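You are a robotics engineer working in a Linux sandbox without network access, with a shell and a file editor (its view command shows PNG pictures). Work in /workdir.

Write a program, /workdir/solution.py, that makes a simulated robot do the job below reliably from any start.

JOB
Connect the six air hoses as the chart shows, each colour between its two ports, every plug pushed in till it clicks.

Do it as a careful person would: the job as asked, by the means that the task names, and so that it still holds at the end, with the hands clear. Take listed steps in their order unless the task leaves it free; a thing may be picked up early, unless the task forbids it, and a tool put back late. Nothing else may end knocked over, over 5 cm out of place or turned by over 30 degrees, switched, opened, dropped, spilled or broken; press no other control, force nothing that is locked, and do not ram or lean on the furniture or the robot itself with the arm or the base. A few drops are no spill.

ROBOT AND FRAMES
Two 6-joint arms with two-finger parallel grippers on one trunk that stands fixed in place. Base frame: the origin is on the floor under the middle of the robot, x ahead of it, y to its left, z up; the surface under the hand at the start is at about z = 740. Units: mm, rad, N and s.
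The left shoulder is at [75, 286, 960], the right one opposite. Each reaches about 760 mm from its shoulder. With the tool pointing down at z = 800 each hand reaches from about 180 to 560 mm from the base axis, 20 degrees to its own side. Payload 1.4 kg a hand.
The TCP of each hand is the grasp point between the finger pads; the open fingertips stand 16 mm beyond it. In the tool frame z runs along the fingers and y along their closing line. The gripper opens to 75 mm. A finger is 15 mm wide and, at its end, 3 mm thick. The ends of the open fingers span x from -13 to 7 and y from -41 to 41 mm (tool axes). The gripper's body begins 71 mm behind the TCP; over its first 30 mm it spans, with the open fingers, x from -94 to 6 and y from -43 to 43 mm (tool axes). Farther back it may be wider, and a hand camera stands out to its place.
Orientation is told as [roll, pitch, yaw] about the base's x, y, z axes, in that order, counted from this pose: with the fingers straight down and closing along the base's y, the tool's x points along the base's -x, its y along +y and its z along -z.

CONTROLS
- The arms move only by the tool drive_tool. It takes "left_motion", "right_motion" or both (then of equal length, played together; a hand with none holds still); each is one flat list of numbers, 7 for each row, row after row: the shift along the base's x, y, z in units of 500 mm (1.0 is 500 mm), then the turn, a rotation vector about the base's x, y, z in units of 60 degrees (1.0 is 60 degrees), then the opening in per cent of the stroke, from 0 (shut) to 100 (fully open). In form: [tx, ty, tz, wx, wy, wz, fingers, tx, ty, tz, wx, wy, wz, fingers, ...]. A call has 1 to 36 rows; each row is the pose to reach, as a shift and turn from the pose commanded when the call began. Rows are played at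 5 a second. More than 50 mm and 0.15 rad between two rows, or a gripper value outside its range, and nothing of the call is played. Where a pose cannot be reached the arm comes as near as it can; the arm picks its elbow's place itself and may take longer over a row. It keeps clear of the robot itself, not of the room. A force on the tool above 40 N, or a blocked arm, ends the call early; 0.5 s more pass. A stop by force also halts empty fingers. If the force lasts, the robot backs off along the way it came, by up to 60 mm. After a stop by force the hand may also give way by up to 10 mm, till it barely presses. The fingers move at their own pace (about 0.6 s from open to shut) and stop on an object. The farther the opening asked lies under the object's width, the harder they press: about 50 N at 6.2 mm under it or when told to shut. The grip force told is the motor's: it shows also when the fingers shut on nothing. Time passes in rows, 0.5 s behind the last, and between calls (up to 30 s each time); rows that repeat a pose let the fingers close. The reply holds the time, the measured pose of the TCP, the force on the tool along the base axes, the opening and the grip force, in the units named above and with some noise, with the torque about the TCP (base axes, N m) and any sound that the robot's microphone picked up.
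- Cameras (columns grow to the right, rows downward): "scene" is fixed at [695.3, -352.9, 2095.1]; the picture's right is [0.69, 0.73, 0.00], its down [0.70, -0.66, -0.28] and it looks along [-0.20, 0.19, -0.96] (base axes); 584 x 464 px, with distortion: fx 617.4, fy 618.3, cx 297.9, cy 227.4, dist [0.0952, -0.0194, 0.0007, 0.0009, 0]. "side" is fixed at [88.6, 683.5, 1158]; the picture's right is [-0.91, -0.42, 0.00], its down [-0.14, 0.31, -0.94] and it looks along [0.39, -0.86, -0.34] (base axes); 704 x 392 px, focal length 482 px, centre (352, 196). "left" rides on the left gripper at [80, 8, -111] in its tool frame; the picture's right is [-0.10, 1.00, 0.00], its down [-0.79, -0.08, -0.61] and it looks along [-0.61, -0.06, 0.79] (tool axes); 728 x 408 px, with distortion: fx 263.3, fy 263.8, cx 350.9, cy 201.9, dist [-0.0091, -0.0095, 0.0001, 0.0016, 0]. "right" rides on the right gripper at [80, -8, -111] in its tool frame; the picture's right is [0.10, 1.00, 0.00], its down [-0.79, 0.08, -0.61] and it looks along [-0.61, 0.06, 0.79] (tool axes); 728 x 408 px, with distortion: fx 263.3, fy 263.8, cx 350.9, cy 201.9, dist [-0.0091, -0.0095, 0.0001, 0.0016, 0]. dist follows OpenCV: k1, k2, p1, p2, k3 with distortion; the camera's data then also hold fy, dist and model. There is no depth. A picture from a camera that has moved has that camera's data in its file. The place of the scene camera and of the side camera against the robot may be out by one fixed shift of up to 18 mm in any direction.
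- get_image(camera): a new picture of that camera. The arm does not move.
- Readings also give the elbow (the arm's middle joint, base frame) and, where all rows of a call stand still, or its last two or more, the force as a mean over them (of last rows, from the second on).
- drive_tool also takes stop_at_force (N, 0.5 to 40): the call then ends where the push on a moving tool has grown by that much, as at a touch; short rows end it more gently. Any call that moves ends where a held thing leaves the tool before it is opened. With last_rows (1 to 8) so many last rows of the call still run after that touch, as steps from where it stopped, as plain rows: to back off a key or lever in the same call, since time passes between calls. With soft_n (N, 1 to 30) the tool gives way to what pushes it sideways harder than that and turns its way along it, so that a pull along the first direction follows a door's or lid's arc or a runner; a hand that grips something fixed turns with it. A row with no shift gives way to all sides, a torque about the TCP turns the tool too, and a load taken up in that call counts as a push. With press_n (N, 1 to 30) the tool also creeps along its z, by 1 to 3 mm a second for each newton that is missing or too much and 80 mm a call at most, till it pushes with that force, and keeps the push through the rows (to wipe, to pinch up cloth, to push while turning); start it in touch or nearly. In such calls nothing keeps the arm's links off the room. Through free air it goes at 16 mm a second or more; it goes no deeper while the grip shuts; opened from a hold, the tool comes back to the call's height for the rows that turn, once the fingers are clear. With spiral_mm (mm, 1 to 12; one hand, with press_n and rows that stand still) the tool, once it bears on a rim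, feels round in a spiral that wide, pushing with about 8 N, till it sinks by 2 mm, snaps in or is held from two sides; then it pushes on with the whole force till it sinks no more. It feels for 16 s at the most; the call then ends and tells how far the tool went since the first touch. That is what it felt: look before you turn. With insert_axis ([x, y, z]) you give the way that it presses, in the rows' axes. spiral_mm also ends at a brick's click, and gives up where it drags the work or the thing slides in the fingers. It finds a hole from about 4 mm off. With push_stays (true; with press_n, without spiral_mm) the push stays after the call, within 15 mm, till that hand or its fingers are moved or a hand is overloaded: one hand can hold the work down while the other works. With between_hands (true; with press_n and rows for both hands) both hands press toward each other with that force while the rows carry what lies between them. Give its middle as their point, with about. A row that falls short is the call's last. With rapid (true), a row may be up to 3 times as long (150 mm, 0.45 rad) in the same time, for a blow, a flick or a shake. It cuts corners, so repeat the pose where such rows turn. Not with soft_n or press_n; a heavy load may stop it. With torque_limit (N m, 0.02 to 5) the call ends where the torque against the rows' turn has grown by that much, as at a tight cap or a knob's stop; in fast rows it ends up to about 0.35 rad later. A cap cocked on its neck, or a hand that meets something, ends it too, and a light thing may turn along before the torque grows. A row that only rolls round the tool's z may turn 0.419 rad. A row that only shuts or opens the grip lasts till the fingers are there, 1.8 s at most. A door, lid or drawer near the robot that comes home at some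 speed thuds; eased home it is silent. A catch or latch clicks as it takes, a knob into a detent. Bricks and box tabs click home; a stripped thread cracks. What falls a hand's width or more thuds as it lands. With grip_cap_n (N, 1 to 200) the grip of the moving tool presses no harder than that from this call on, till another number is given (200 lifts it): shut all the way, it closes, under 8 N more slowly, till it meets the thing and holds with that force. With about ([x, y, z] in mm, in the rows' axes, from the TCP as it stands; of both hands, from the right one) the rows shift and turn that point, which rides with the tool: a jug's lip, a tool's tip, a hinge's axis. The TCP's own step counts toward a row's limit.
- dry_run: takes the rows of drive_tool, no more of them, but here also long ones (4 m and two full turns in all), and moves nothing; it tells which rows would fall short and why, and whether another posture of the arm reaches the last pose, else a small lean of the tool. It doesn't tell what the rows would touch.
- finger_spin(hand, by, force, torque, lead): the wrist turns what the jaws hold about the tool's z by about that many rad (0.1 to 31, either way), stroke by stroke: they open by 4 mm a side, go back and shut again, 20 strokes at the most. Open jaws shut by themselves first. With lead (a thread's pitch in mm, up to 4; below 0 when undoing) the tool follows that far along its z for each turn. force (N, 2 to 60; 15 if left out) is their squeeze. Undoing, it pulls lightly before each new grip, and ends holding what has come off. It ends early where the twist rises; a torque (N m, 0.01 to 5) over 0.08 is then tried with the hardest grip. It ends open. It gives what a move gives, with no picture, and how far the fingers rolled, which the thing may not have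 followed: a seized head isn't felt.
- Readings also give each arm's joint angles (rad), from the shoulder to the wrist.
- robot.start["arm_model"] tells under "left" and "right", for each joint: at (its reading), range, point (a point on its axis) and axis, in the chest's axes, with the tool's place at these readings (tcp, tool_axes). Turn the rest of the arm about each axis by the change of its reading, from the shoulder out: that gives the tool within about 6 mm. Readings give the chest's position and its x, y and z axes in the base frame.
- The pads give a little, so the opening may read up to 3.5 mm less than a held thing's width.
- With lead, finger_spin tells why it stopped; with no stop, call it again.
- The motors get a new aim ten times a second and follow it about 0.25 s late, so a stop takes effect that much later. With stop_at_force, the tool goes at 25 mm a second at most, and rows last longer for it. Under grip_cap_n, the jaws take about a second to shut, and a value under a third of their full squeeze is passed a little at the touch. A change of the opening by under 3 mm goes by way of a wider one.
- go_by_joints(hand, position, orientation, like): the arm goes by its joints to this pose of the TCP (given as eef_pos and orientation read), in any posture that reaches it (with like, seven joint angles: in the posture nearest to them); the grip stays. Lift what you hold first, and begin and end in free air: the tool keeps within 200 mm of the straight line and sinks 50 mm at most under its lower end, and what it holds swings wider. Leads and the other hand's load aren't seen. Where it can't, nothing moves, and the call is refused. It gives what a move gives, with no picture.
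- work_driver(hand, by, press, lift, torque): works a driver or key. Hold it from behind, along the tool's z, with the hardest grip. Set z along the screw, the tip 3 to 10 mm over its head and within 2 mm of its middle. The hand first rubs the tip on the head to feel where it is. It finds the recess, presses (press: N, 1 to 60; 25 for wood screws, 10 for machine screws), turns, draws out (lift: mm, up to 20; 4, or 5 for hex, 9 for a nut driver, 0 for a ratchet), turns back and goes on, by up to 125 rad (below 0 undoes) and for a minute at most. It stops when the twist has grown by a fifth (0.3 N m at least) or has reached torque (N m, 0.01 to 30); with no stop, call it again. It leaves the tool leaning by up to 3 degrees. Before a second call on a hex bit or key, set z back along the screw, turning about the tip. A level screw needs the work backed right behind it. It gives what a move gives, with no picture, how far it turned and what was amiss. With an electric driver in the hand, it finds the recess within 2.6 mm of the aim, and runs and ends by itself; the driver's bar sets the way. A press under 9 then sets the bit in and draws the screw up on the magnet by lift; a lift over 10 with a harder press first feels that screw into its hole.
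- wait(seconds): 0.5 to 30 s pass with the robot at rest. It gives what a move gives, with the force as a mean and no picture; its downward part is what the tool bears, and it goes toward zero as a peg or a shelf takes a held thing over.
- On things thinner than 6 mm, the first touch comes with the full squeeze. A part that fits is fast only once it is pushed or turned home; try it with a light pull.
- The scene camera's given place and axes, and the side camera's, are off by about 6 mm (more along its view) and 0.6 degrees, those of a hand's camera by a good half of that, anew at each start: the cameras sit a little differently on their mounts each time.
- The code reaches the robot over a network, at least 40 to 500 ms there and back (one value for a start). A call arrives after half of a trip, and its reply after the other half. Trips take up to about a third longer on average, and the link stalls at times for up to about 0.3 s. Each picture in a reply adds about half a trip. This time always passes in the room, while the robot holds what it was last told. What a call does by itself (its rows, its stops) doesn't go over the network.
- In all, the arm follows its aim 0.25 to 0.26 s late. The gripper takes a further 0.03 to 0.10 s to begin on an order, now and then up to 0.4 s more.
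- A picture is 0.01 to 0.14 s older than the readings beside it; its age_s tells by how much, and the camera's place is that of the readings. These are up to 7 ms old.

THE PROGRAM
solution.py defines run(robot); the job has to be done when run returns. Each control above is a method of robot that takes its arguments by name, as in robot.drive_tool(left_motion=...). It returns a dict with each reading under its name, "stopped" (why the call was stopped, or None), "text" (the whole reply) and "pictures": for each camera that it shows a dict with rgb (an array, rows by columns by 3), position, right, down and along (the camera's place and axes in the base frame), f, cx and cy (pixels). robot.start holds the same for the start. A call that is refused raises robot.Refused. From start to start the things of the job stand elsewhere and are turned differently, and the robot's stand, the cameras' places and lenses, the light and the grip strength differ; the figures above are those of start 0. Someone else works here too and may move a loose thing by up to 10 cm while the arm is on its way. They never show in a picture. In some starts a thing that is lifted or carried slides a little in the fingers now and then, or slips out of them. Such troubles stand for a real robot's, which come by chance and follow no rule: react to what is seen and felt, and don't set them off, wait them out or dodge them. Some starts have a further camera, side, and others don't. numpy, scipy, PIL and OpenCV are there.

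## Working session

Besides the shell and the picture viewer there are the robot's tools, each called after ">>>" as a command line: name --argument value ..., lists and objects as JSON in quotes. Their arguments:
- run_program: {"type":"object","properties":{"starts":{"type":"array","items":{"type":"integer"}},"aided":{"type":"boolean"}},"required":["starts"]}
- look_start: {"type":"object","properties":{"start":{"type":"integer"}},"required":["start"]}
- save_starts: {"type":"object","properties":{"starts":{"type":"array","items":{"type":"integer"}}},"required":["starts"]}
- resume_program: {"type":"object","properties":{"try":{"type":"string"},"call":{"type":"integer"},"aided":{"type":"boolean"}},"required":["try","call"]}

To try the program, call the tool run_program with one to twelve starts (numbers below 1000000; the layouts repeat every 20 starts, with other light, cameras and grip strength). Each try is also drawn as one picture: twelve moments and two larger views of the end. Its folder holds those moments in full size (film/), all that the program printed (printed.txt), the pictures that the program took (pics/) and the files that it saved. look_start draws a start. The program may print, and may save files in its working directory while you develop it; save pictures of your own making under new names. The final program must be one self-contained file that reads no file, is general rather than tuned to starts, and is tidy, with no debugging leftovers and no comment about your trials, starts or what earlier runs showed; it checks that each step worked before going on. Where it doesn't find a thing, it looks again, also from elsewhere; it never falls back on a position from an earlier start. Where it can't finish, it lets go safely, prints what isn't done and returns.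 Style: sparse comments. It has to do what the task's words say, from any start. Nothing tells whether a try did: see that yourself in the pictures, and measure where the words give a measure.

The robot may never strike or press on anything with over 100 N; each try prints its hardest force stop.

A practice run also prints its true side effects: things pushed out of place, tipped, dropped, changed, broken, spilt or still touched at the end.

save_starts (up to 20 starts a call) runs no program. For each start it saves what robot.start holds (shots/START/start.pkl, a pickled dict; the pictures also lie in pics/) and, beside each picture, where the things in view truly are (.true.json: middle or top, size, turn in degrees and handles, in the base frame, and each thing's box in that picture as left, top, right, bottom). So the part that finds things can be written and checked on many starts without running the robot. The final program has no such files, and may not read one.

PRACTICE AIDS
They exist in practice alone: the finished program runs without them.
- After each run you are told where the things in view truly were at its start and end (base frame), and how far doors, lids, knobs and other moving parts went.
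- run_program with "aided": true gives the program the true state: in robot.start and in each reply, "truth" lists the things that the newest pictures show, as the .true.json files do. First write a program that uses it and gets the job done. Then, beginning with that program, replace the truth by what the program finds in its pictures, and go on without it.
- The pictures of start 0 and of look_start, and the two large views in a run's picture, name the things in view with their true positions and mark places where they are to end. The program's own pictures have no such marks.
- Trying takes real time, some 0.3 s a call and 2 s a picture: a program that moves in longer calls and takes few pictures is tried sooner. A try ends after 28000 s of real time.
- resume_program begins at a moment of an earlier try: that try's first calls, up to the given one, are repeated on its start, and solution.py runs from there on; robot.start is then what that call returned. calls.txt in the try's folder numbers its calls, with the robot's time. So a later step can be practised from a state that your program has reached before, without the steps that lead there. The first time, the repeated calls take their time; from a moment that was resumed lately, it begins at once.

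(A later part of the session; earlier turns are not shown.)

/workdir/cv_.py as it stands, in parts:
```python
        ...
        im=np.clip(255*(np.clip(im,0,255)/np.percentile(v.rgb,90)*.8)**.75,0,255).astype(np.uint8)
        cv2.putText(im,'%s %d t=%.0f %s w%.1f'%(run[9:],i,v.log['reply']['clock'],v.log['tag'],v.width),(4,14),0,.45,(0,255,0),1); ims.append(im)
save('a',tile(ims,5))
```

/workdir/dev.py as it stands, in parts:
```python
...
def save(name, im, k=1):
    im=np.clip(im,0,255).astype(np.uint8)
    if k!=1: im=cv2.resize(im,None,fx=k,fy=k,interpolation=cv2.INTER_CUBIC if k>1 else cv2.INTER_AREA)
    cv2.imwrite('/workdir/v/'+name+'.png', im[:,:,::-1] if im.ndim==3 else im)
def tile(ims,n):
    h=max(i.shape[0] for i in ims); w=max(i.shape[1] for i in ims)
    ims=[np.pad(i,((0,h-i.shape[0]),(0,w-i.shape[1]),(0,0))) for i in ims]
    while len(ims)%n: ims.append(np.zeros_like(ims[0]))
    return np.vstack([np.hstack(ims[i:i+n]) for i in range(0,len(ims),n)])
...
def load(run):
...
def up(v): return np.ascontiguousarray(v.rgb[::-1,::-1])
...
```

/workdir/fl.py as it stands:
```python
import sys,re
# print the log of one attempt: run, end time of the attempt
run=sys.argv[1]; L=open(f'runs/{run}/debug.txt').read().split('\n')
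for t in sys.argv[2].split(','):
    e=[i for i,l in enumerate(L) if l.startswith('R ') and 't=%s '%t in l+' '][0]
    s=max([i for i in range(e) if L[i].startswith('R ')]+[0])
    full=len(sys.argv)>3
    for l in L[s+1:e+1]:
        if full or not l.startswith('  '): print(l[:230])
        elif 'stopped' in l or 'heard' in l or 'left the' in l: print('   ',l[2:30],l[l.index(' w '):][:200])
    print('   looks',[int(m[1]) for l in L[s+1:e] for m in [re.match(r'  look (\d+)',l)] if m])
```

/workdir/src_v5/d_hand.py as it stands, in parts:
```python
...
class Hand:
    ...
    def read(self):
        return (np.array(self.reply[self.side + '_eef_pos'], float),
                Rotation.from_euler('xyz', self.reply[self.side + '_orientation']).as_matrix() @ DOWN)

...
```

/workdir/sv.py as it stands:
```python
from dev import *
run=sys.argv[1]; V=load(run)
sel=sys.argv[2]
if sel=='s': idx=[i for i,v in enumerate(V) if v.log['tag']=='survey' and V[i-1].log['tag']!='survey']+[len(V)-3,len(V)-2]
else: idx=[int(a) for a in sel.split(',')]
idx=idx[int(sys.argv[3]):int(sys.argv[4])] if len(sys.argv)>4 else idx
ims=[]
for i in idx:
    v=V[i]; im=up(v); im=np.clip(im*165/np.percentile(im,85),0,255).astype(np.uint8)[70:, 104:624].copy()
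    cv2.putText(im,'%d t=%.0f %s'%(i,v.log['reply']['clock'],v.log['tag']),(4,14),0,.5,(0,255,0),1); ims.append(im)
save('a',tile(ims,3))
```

View /workdir/v/a.png

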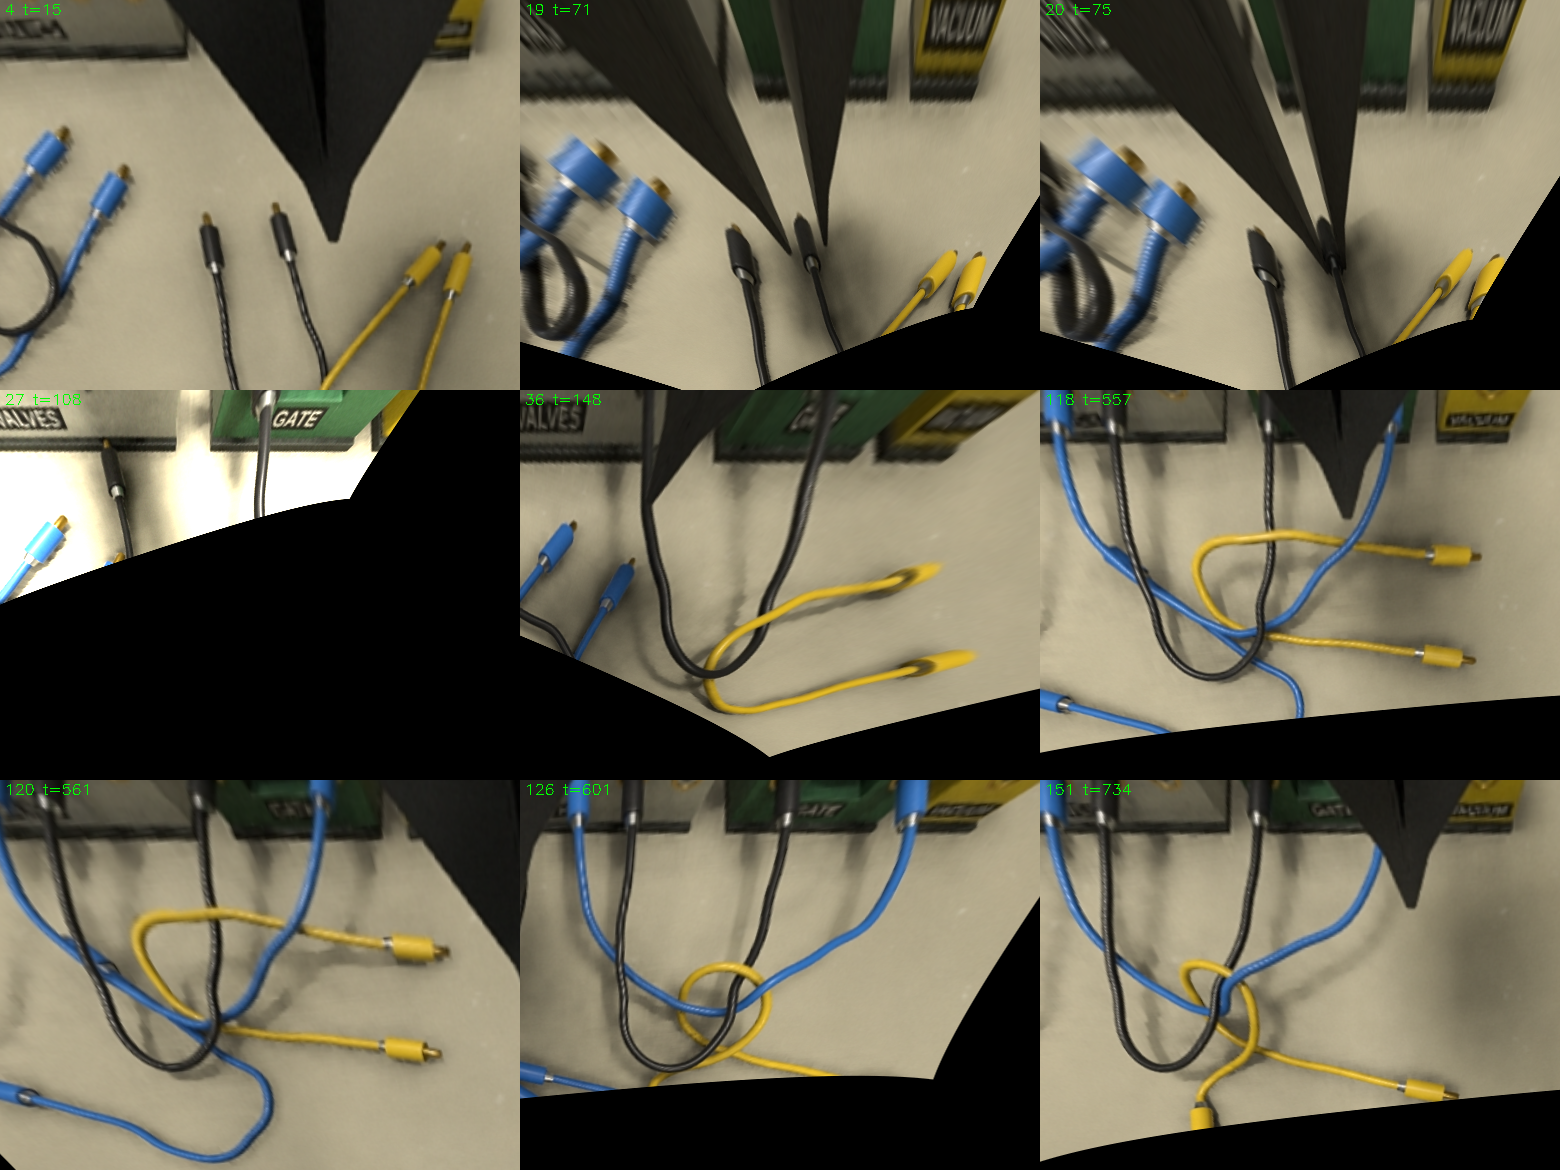

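```bash
cd /workdir && python fl.py 014_start78 594,672,717,766,797,839,865,894,922,946,989 | cut -c1-200 | grep -v '^ nose\|^ refit\|^ beside\|^ mate'; python sv.py 014_start78 s 12 24
```

```text
 loose [array([-74.35, -15.59,   7.  ,   0.07,   0.  ,   0.68]), array([-70.26, -33.6 ,   7.  ,   0.38,   0.  ,   0.66])]
 plan C True left part [-74.35 -15.59   7.     0.07   0.  ] score 0.68 cost 8.6 met 3.2 hit 0.4 in 0.6 -13 28.0 -14 21 3 False entry [-0.42  5.99  0.  ]
 plan OPEN True right part [-70.26 -33.6    7.     0.38   0.  ] score 0.66 cost 16.9 met 7.8 hit 0.6 in 2.2 -13 34 14 21 -3 False entry [-3.36 -7.79  0.  ]
 plan C False left part [-115.25  -18.48    7.      0.07    0.  ] score 0.00 cost 8.4 met 0.2 hit 0.0 in -0.0 -7 28.0 0 21 0 False entry [0. 0. 0.]
 plan OPEN False right part [-117.35  -53.07    7.      0.45    0.  ] score 0.00 cost 12.4 met 3.2 hit 0.0 in 1.3 -7 12 0 21 0 False entry [-10.61   8.21   0.  ]
 exit [-47.06  -5.98   0.  ]
 short [-0.17  0.74  1.47] [-3.  -2.6  1.9]
 width 5.2
 spot [-170. -263.    7.    0.    0.]
R OPEN r cost 12.4 move   t=594 
   looks [122, 123, 124, 125, 126, 127, 128]
 loose [array([-29.81,  53.25,   7.  ,   0.1 ,   0.  ,   0.65])]
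 plan OPEN True right part [-29.81  53.25   7.     0.1    0.  ] score 0.65 cost 37.8 met 8.0 hit 3.8 in 2.4 -13 28.0 0 18 0 False entry [-16.15 -19.68   0.  ]
 plan OPEN False right part [-176.18   25.19    7.      0.69    0.  ] score 0.00 cost 16.3 met 0.3 hit 0.0 in 0.1 -7 28.0 0 21 0 False entry [0. 0. 0.]
 exit [-38.09 -19.85   0.  ]
 short [-0.84  0.1   0.58] [-1.7 -1.1  6.3]
 width 5.2
R OPEN r cost 16.3 move   t=672 
   looks [138, 139, 140, 141, 142, 143, 144]
 loose [array([-45.66,  57.28,   7.  ,   0.32,   0.  ,   0.61])]
 plan OPEN True right part [-45.66  57.28   7.     0.32   0.  ] score 0.61 cost 31.7 met 13.3 hit 2.0 in 2.0 -13 34 14 18 0 False entry [-13.24 -17.11   0.  ]
 plan OPEN False right part [-161.04   23.25    7.      0.38    0.  ] score 0.00 cost 18.1 met 0.3 hit 0.0 in 0.4 -7 28.0 0 21 0 False entry [0. 0. 0.]
 exit [-41.72 -16.86   0.  ]
 short [ 0.37 -0.94  1.28] [-0.6 -0.1  0.9]
 width 4.9
 spot [ -74.   -239.      7.     -0.89    0.  ]
R OPEN r cost 18.1 move   t=717 
   looks [145, 146, 147, 148, 149, 150, 151]
 loose [array([-57.94, -23.21,   9.04,  -0.25,  -0.24,   0.59])]
 plan OPEN True right part [-57.94 -23.21   9.04  -0.25  -0.24] score 0.59 cost 25.0 met 8.6 hit 1.8 in 2.1 -13 34 0 21 -3 False entry [-17.56 -20.29   0.  ]
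 plan OPEN False right part [-112.01   -3.99   28.8    -0.42    0.  ] score 0.00 cost 23.2 met 1.3 hit 0.0 in 0.1 -7 28.0 0 21 0 False entry [0. 0. 0.]
 exit [-57.87   2.78   0.  ]
 short [0.66 0.12 3.27] [-3.3 -3.6  0.2]
 width 5.2
 spot [ -74.   -239.      7.     -0.89    0.  ]
R OPEN r cost 23.2 move   t=766 
   looks [152, 153, 154, 155, 156, 157, 158]
 loose [array([ -62.2 , -138.92,   11.34,    0.48,   -0.37,    0.62])]
 plan OPEN True right part [ -62.2  -138.92   11.34    0.48   -0.37] score 0.62 cost 4.7 met 2.8 hit 0.0 in 0.9 -10 34 0 18 0 False entry [5.33 2.75 0.  ]
 exit [-8.17  9.29  0.  ]
 short [0.66 1.   3.45] [-2.5  1.   2.9]
 width 0.0
R OPEN r cost 4.7 connect MISSED FAILED t=797 
   looks [159, 160, 161, 162, 163, 164, 165]
 loose [array([ -69.83, -137.12,   11.31,    0.42,   -0.36,    0.62])]
 plan OPEN True right part [ -69.83 -137.12   11.31    0.42   -0.36] score 0.62 cost 4.8 met 1.5 hit 0.0 in 0.7 -10 34 -14 21 3 False entry [-2.42  5.49  0.  ]
 exit [-17.03   8.88   0.  ]
 short [-0.04  1.08  2.96] [-2.6 -0.1  3.1]
 width 11.9
 spot [ -86.   -215.      7.     -0.88    0.  ]
R OPEN r cost 4.8 connect  FAILED t=839 
   looks [166, 167, 168, 169, 170, 171, 172, 173]
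 loose [array([ -79.86, -148.95,    9.4 ,    0.24,   -0.21,    0.66])]
 plan OPEN True right part [ -79.86 -148.95    9.4     0.24   -0.21] score 0.66 cost 3.8 met 2.3 hit 0.0 in 0.6 -13 34 0 24 0 False entry [-1.4   5.83  0.  ]
 exit [-18.9    1.63   0.  ]
 short [-0.77  1.9   5.42] [-4.9 -2.9 11.6]
 width 0.0
R OPEN r cost 3.8 connect MISSED FAILED t=865 
   looks [174, 175, 176, 177, 178, 179, 180]
 loose [array([ -85.41, -167.85,    9.99,   -0.09,   -0.28,    0.53])]
 plan OPEN True right part [ -85.41 -167.85    9.99   -0.09   -0.28] score 0.53 cost 9.4 met 7.1 hit 0.0 in 1.4 -13 34 0 24 0 False entry [-4.87 12.5   0.  ]
 plan OPEN False right part [-114.34  -73.83   32.04   -2.22    0.  ] score 0.00 cost 31.3 met 3.1 hit 0.0 in 0.2 -7 12 0 21 0 True entry [0. 0. 0.]
 exit [-21.7  26.1   0. ]
 short [2.   0.6  2.86] [-0.5  1.4  2.5]
 width 0.0
R OPEN r cost 9.4 connect MISSED FAILED t=894 
   looks [181, 182, 183, 184, 185, 186, 187]
 loose [array([ -97.19, -166.84,   10.6 ,   -0.21,   -0.3 ,    0.54])]
 plan OPEN True right part [ -97.19 -166.84   10.6    -0.21   -0.3 ] score 0.54 cost 6.5 met 3.8 hit 0.0 in 1.0 -13 34 0 21 3 False entry [-4.62  7.12  0.  ]
 exit [-28.46 -18.49   0.  ]
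 short [3.64 1.74 1.9 ] [2.9 1.5 2.6]
 width 0.0
R OPEN r cost 6.5 connect MISSED FAILED t=922 
   looks [188, 189, 190, 191, 192, 193, 194]
 loose [array([-113.12, -172.02,   14.13,   -0.54,   -0.43,    0.59])]
 plan OPEN True right part [-113.12 -172.02   14.13   -0.54   -0.43] score 0.59 cost 7.1 met 4.1 hit 0.0 in 1.3 -13 34 0 21 3 False entry [ -9.25 -15.44   0.  ]
 plan OPEN False right part [-113.12 -172.02   14.13   -0.54   -0.43] score 0.59 cost 27.5 met 7.7 hit 0.0 in 1.3 -10 28.0 0 21 0 False entry [ -9.25 -15.44   0.  ]
 exit [-24.69  -6.19   0.  ]
R OPEN r cost 7.1 connect MISSED FAILED t=946 
   looks [195, 196, 197, 198, 199, 200]
 loose [array([-120.07, -166.39,    9.68,   -1.41,    0.02,    0.46])]
 plan OPEN False right part [-120.07 -166.39    9.68   -1.41    0.02] score 0.46 cost 24.1 met 3.3 hit 0.0 in 1.1 -10 28.0 0 21 0 True entry [-4.94 -6.9   0.  ]
 exit [-8.39 -4.43  0.  ]
 short [0.57 0.18 1.55] [-2.5 -1.1  1.2]
 width 12.9
 spot [ -98. -227.    7.   -1.    0.]
R OPEN r cost 24.1 move   t=989 
   looks [201, 202, 203, 204, 205, 206, 207]
```

View /workdir/v/a.png

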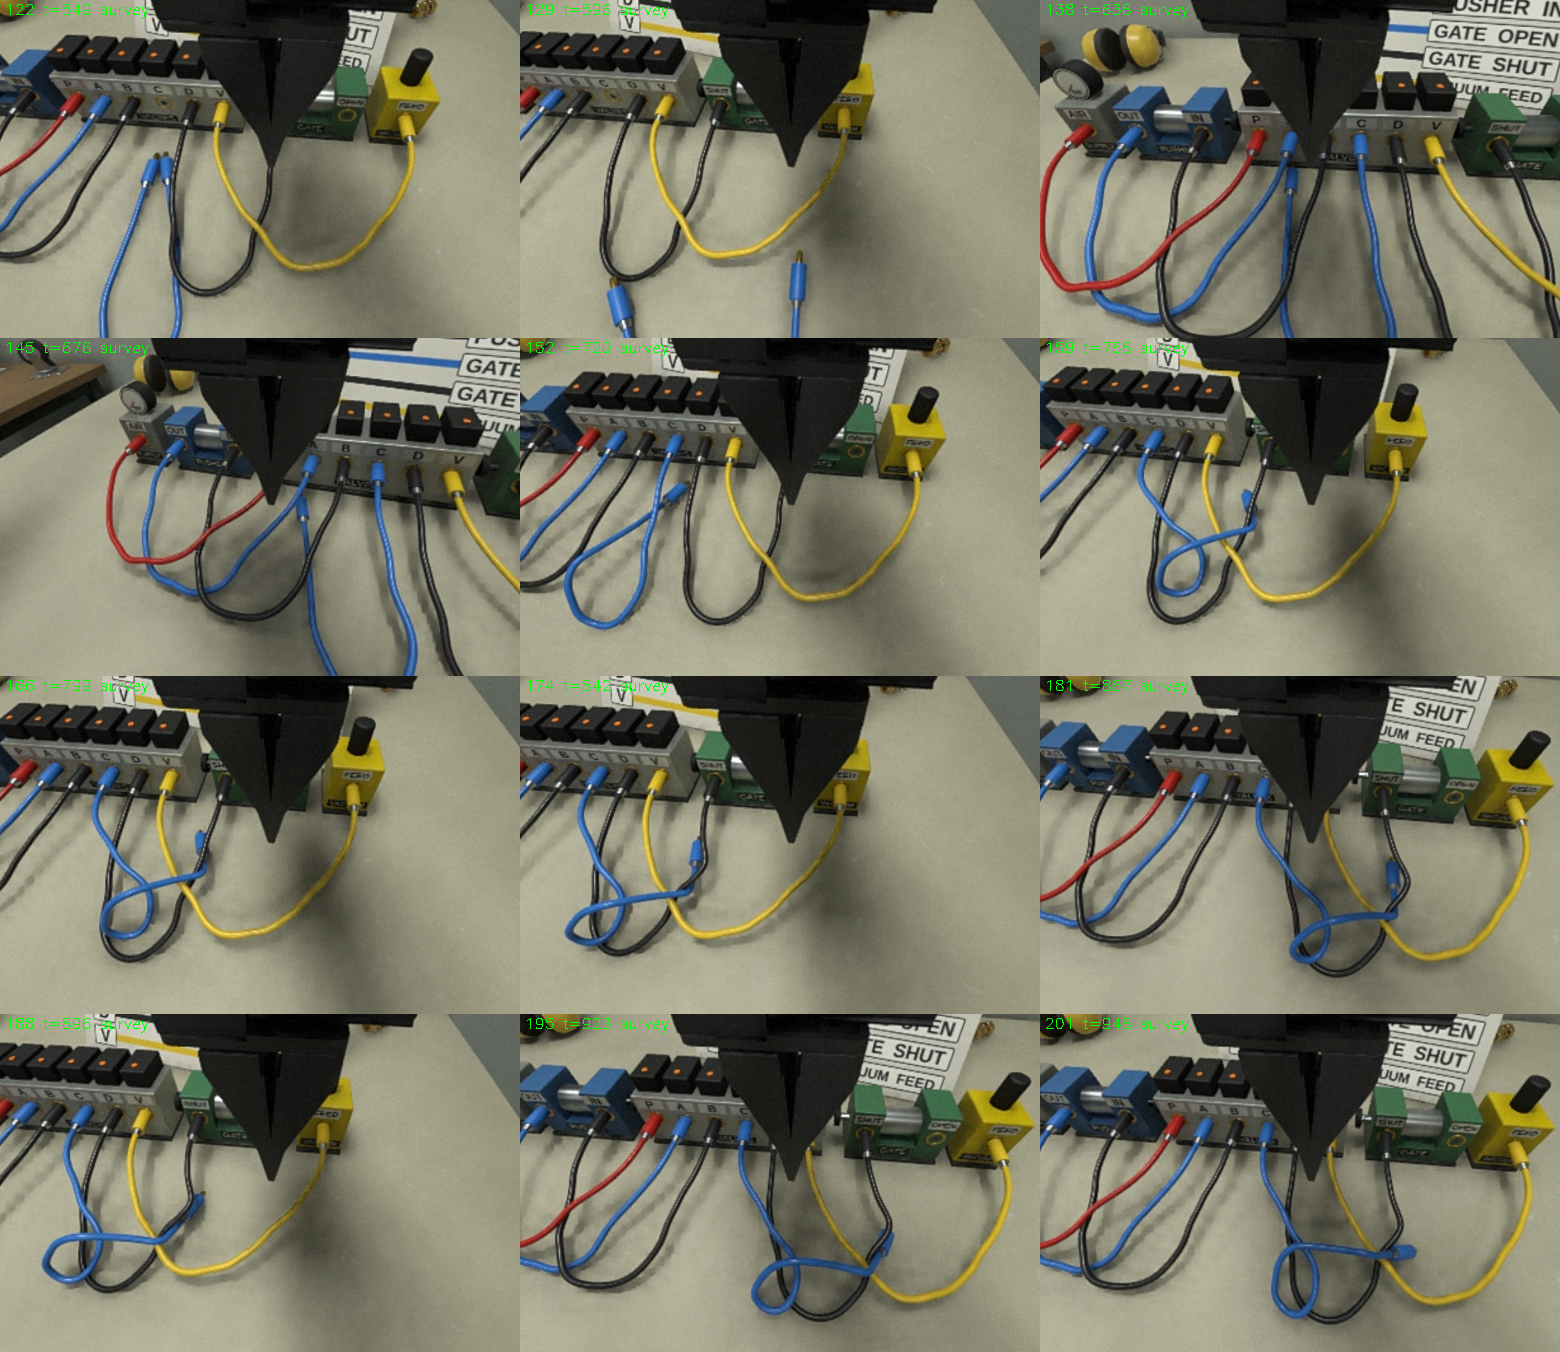

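```bash
cd /workdir && awk '/R OPEN r cost 12.4/,/R C /' runs/014_start78/debug.txt | grep -v '^  ' | cut -c1-200 | head; python fl.py 014_start62 610,649,690,729,770,808 | cut -c1-200 | grep -v '^ nose\|^ refit\|^ beside\|^ mate\|^ short'; python sv.py 014_start62 s 10 19
```

```text
R OPEN r cost 12.4 move   t=594 
 loose [array([-171.91, -262.58,    7.  ,    0.01,    0.  ,    0.89]), array([-205.88, -114.56,    8.81,    0.71,   -0.02,    0.89])]
 plan C True right part [-171.91 -262.58    7.      0.01    0.  ] score 0.89 cost 0.0 met 0.0 hit 0.0 in 0.0 -10 28.0 0 24 0 False entry [0. 0. 0.]
 plan C True right part [-205.88 -114.56    8.81    0.71   -0.02] score 0.89 cost 1.3 met 0.8 hit 0.0 in 0.5 -10 28.0 0 24 0 False entry [-3.92  4.54  0.  ]
 exit [-18.   -0.1   0. ]
 refit [-169.91 -261.7     7.      0.02    0.  ] 0.75
 refit [-170.32 -262.04    7.      0.04    0.  ] 0.66
 beside [ 1.31 -0.93 16.03]
 short [-0.6   0.63  1.87] [-0.6 -0.3  2.1]
 width 12.2
 loose [array([-24.54, 290.45,   7.  ,   0.69,   0.  ,   0.67]), array([-150.2 , -143.66,   21.86,   -1.23,   -0.  ,    0.45])]
 plan OUT True left part [-24.54 290.45   7.     0.69   0.  ] score 0.67 cost 49.0 met 10.8 hit 5.0 in 1.4 -13 34 0 21 -3 False entry [  6.81 -17.71   0.  ]
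 plan OUT False left part [-55.23 263.38   7.     0.76   0.  ] score 0.00 cost 8.3 met 0.2 hit 0.0 in 0.0 -7 28.0 0 21 0 False entry [0. 0. 0.]
 exit [-32.67 -30.95   0.  ]
 width 5.2
 spot [-74.   231.     7.     0.73   0.  ]
R OUT l cost 8.3 move   t=610 
   looks [115, 116, 117, 118, 119, 120, 121]
 loose []
 plan OUT True left part [ -7.43 258.35   7.     0.53   0.  ] score 0.57 cost 19.2 met 1.5 hit 2.2 in 0.0 -13 34 -14 24 0 False entry [0. 0. 0.]
 plan OUT False left part [-52.15 234.     7.     0.53   0.  ] score 0.00 cost 11.5 met 0.0 hit 0.0 in 0.0 -7 28.0 0 21 0 False entry [0. 0. 0.]
 exit [-38.92 -22.59   0.  ]
 width 5.0
 spot [-74.   231.     7.     0.73   0.  ]
R OUT l cost 11.5 move   t=649 
   looks [122, 123, 124, 125, 126, 127, 128]
 loose []
 plan OUT True left part [ -5.09 259.37   7.     0.54   0.  ] score 0.53 cost 23.3 met 2.4 hit 2.6 in 0.0 -13 34 -14 21 3 False entry [0. 0. 0.]
 plan OUT False left part [-40.52 238.83   7.     0.47   0.  ] score 0.00 cost 14.9 met 0.8 hit 0.0 in 0.0 -7 28.0 0 21 0 False entry [0. 0. 0.]
 exit [-40.07 -20.48   0.  ]
 width 5.2
 spot [-74.   231.     7.     0.73   0.  ]
R OUT l cost 14.9 move   t=690 
   looks [129, 130, 131, 132, 133, 134, 135]
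 loose [array([-24.15, 274.16,   7.  ,   0.68,   0.  ,   0.63])]
 plan OUT True left part [-24.15 274.16   7.     0.68   0.  ] score 0.63 cost 26.0 met 8.4 hit 2.1 in 0.6 -13 34 -14 24 0 False entry [ 3.77 -4.66  0.  ]
 plan OUT False left part [-71.1  235.28   7.     0.65   0.  ] score 0.00 cost 17.9 met 0.0 hit 0.0 in 0.0 -7 12 0 21 0 False entry [0. 0. 0.]
 exit [-35.95 -27.07   0.  ]
 width 5.0
 spot [-74.   231.     7.     0.73   0.  ]
R OUT l cost 17.9 move   t=729 
   looks [136, 137, 138, 139, 140, 141, 142]
 loose [array([-20.89, 285.78,   7.  ,   0.84,   0.  ,   0.57])]
 plan OUT True left part [-20.89 285.78   7.     0.84   0.  ] score 0.57 cost 54.6 met 12.6 hit 5.4 in 1.3 -13 34 -14 21 -3 False entry [  0.9  -16.95   0.  ]
 plan OUT False left part [-105.73  218.48   12.4     0.25    0.  ] score 0.00 cost 22.2 met 0.2 hit 0.0 in 0.0 -7 12 0 21 0 False entry [0. 0. 0.]
 exit [-25.46 -21.83   0.  ]
 width 5.0
 spot [-74.   243.     7.     0.78   0.  ]
    drive call 456 t=760.5 left   w 5.0 25.3 {'step': 25, 'stop_at_force': 14} stopped in row 7 (left hand): the force on the tool changed by as much as was asked; the c 
R OUT l cost 22.2 move   t=770 
   looks [143, 144, 145, 146, 147, 148, 149]
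 loose []
 plan OUT True left part [  6.84 263.16   8.33   0.4   -0.14] score 0.39 cost 164.0 met 6.1 hit 19.7 in 13.5 -13 34 -14 18 0 False entry [-14.23 -12.55   0.  ]
 plan OUT False left part [-86.06 225.29  14.8    0.16   0.  ] score 0.00 cost 25.2 met 0.0 hit 0.0 in 0.0 -7 12 0 21 0 False entry [0. 0. 0.]
 exit [-41.02  -9.51   0.  ]
 width 5.0
 spot [-74.   231.     7.     0.73   0.  ]
R OUT l cost 25.2 move   t=808 
   looks [150, 151, 152, 153, 154, 155, 156]
```

View /workdir/v/a.png

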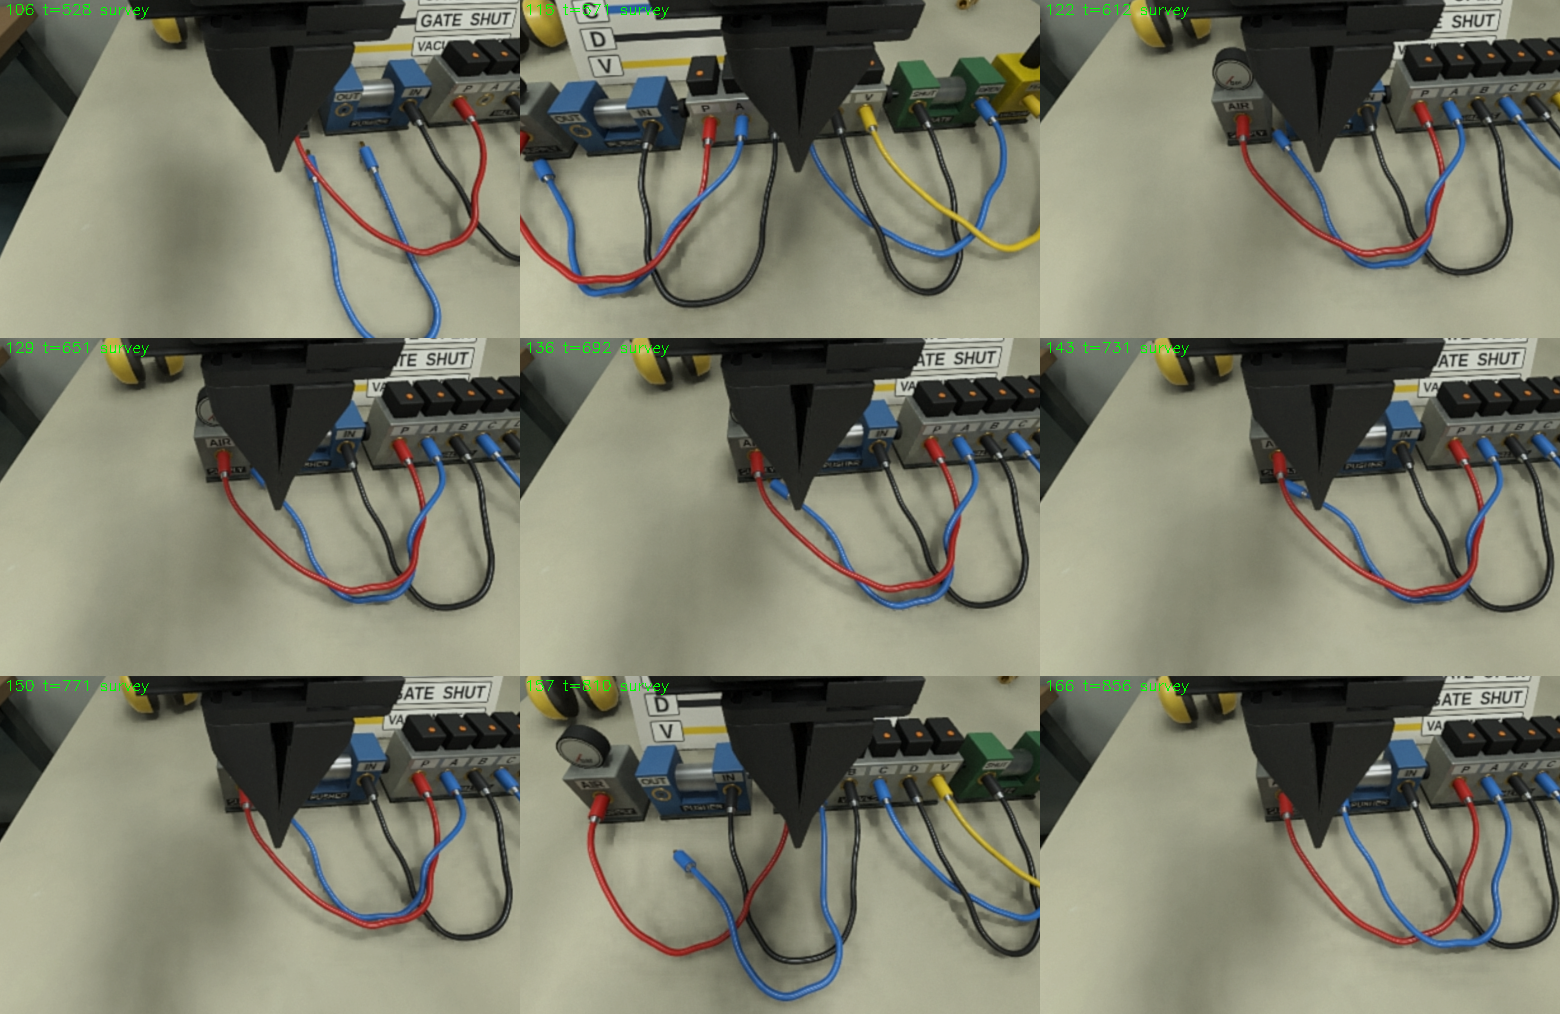

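```bash
cd /workdir && python fl.py 014_start60 308,353,394,432 | cut -c1-200 | grep -v '^ nose\|^ refit\|^ beside\|^ short'; python - <<'E'
import subprocess
exec(open('/workdir/dev.py').read())
V=load('014_start60'); W=load('014_start78')
ims=[]
idx=[i for i,v in enumerate(V) if v.log['tag']=='survey' and V[i-1].log['tag']!='survey' and 230<v.log['reply']['clock']<450]
for v in [V[i+1] for i in idx]+[W[i] for i in (163,164,165,178,179,180)]:
    im=up(v); im=np.clip(im*165/np.percentile(im,85),0,255).astype(np.uint8)[70:, 104:624].copy()
    cv2.putText(im,'%d t=%.0f %s'%(v.log['n'],v.log['reply']['clock'],v.log['tag']),(4,14),0,.5,(0,255,0),1); ims.append(im)
save('a',tile(ims,3))
E
```

```text
 loose [array([-13.69,  96.55,   9.84,   1.64,  -0.03,   0.5 ])]
 mate 0.32713086217931264 [-13.69  96.55   9.84   1.64  -0.03] 0.4970254388023249
 plan B True right part [-13.69  96.55   9.84   1.64  -0.03] score 0.50 cost 121.4 met 9.2 hit 15.5 in 1.6 -13 28.0 -14 21 3 False entry [-17.19 -13.14   0.  ]
 plan B False right part [-29.    29.53  34.2    0.92   0.  ] score 0.00 cost 17.1 met 0.0 hit 0.0 in 0.0 -7 28.0 0 21 0 False entry [0. 0. 0.]
 exit [-41.46 -25.1    0.  ]
 width 1.8
R B r cost 17.1 move MISSED  t=308 
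   looks [63, 64, 65, 66, 67, 68, 69]
 loose []
 mate 0.745511019475224 [-30.27  91.33  32.36   8.01  -0.01] 0.1485015457381239
 plan B True right part [-30.27  91.33  32.36   8.01  -0.01] score 0.15 cost 37.1 met 0.0 hit 2.4 in 0.4 -10 28.0 -14 21 3 False entry [-5.93 -0.92  0.  ]
 plan B False right part [-107.85    9.23   19.8    -1.43    0.  ] score 0.00 cost 17.3 met 3.3 hit 0.0 in 0.8 -7 12 0 21 0 True entry [5.11 6.78 0.  ]
 exit [ 6.04 43.26  0.  ]
 width 5.4
R B r cost 17.3 move   t=353 
   looks [70, 71, 72, 73, 74, 75, 76]
 loose []
 mate 0.6166148123081098 [-19.71  40.09  27.78   7.93   0.18] 0.30228824163672885
 plan B True right part [-19.71  40.09  27.78   7.93   0.18] score 0.30 cost 92.5 met 0.0 hit 11.5 in 0.9 -10 28.0 -14 21 3 False entry [-11.96  -0.92   0.  ]
 plan B False right part [-126.99   -7.25   10.8    -0.94    0.  ] score 0.00 cost 18.1 met 0.7 hit 0.0 in 0.7 -7 28.0 0 21 0 False entry [4.85 3.53 0.  ]
 exit [-30.64  37.07   0.  ]
 width 5.4
R B r cost 18.1 move   t=394 
   looks [77, 78, 79, 80, 81, 82, 83]
 loose [array([-31.7 , -21.65,   7.  ,  -0.39,   0.  ,   0.64])]
 mate 0.1423107352397576 [-31.7  -21.65   7.    -0.39   0.  ] 0.6355632869986861
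 plan B True right part [-31.7  -21.65   7.    -0.39   0.  ] score 0.64 cost 50.6 met 14.3 hit 4.5 in 2.1 -13 34 14 18 0 False entry [11.46 27.72  0.  ]
 plan B False right part [-106.6     8.56    7.     -0.5     0.  ] score 0.00 cost 16.8 met 1.2 hit 0.0 in 0.1 -7 28.0 0 21 0 False entry [0. 0. 0.]
 exit [-39.56  21.45   0.  ]
 width 5.0
 spot [-86.    29.14   7.    -0.63   0.  ]
R B r cost 16.8 move   t=432 
   looks [84, 85, 86, 87, 88, 89, 90]
```

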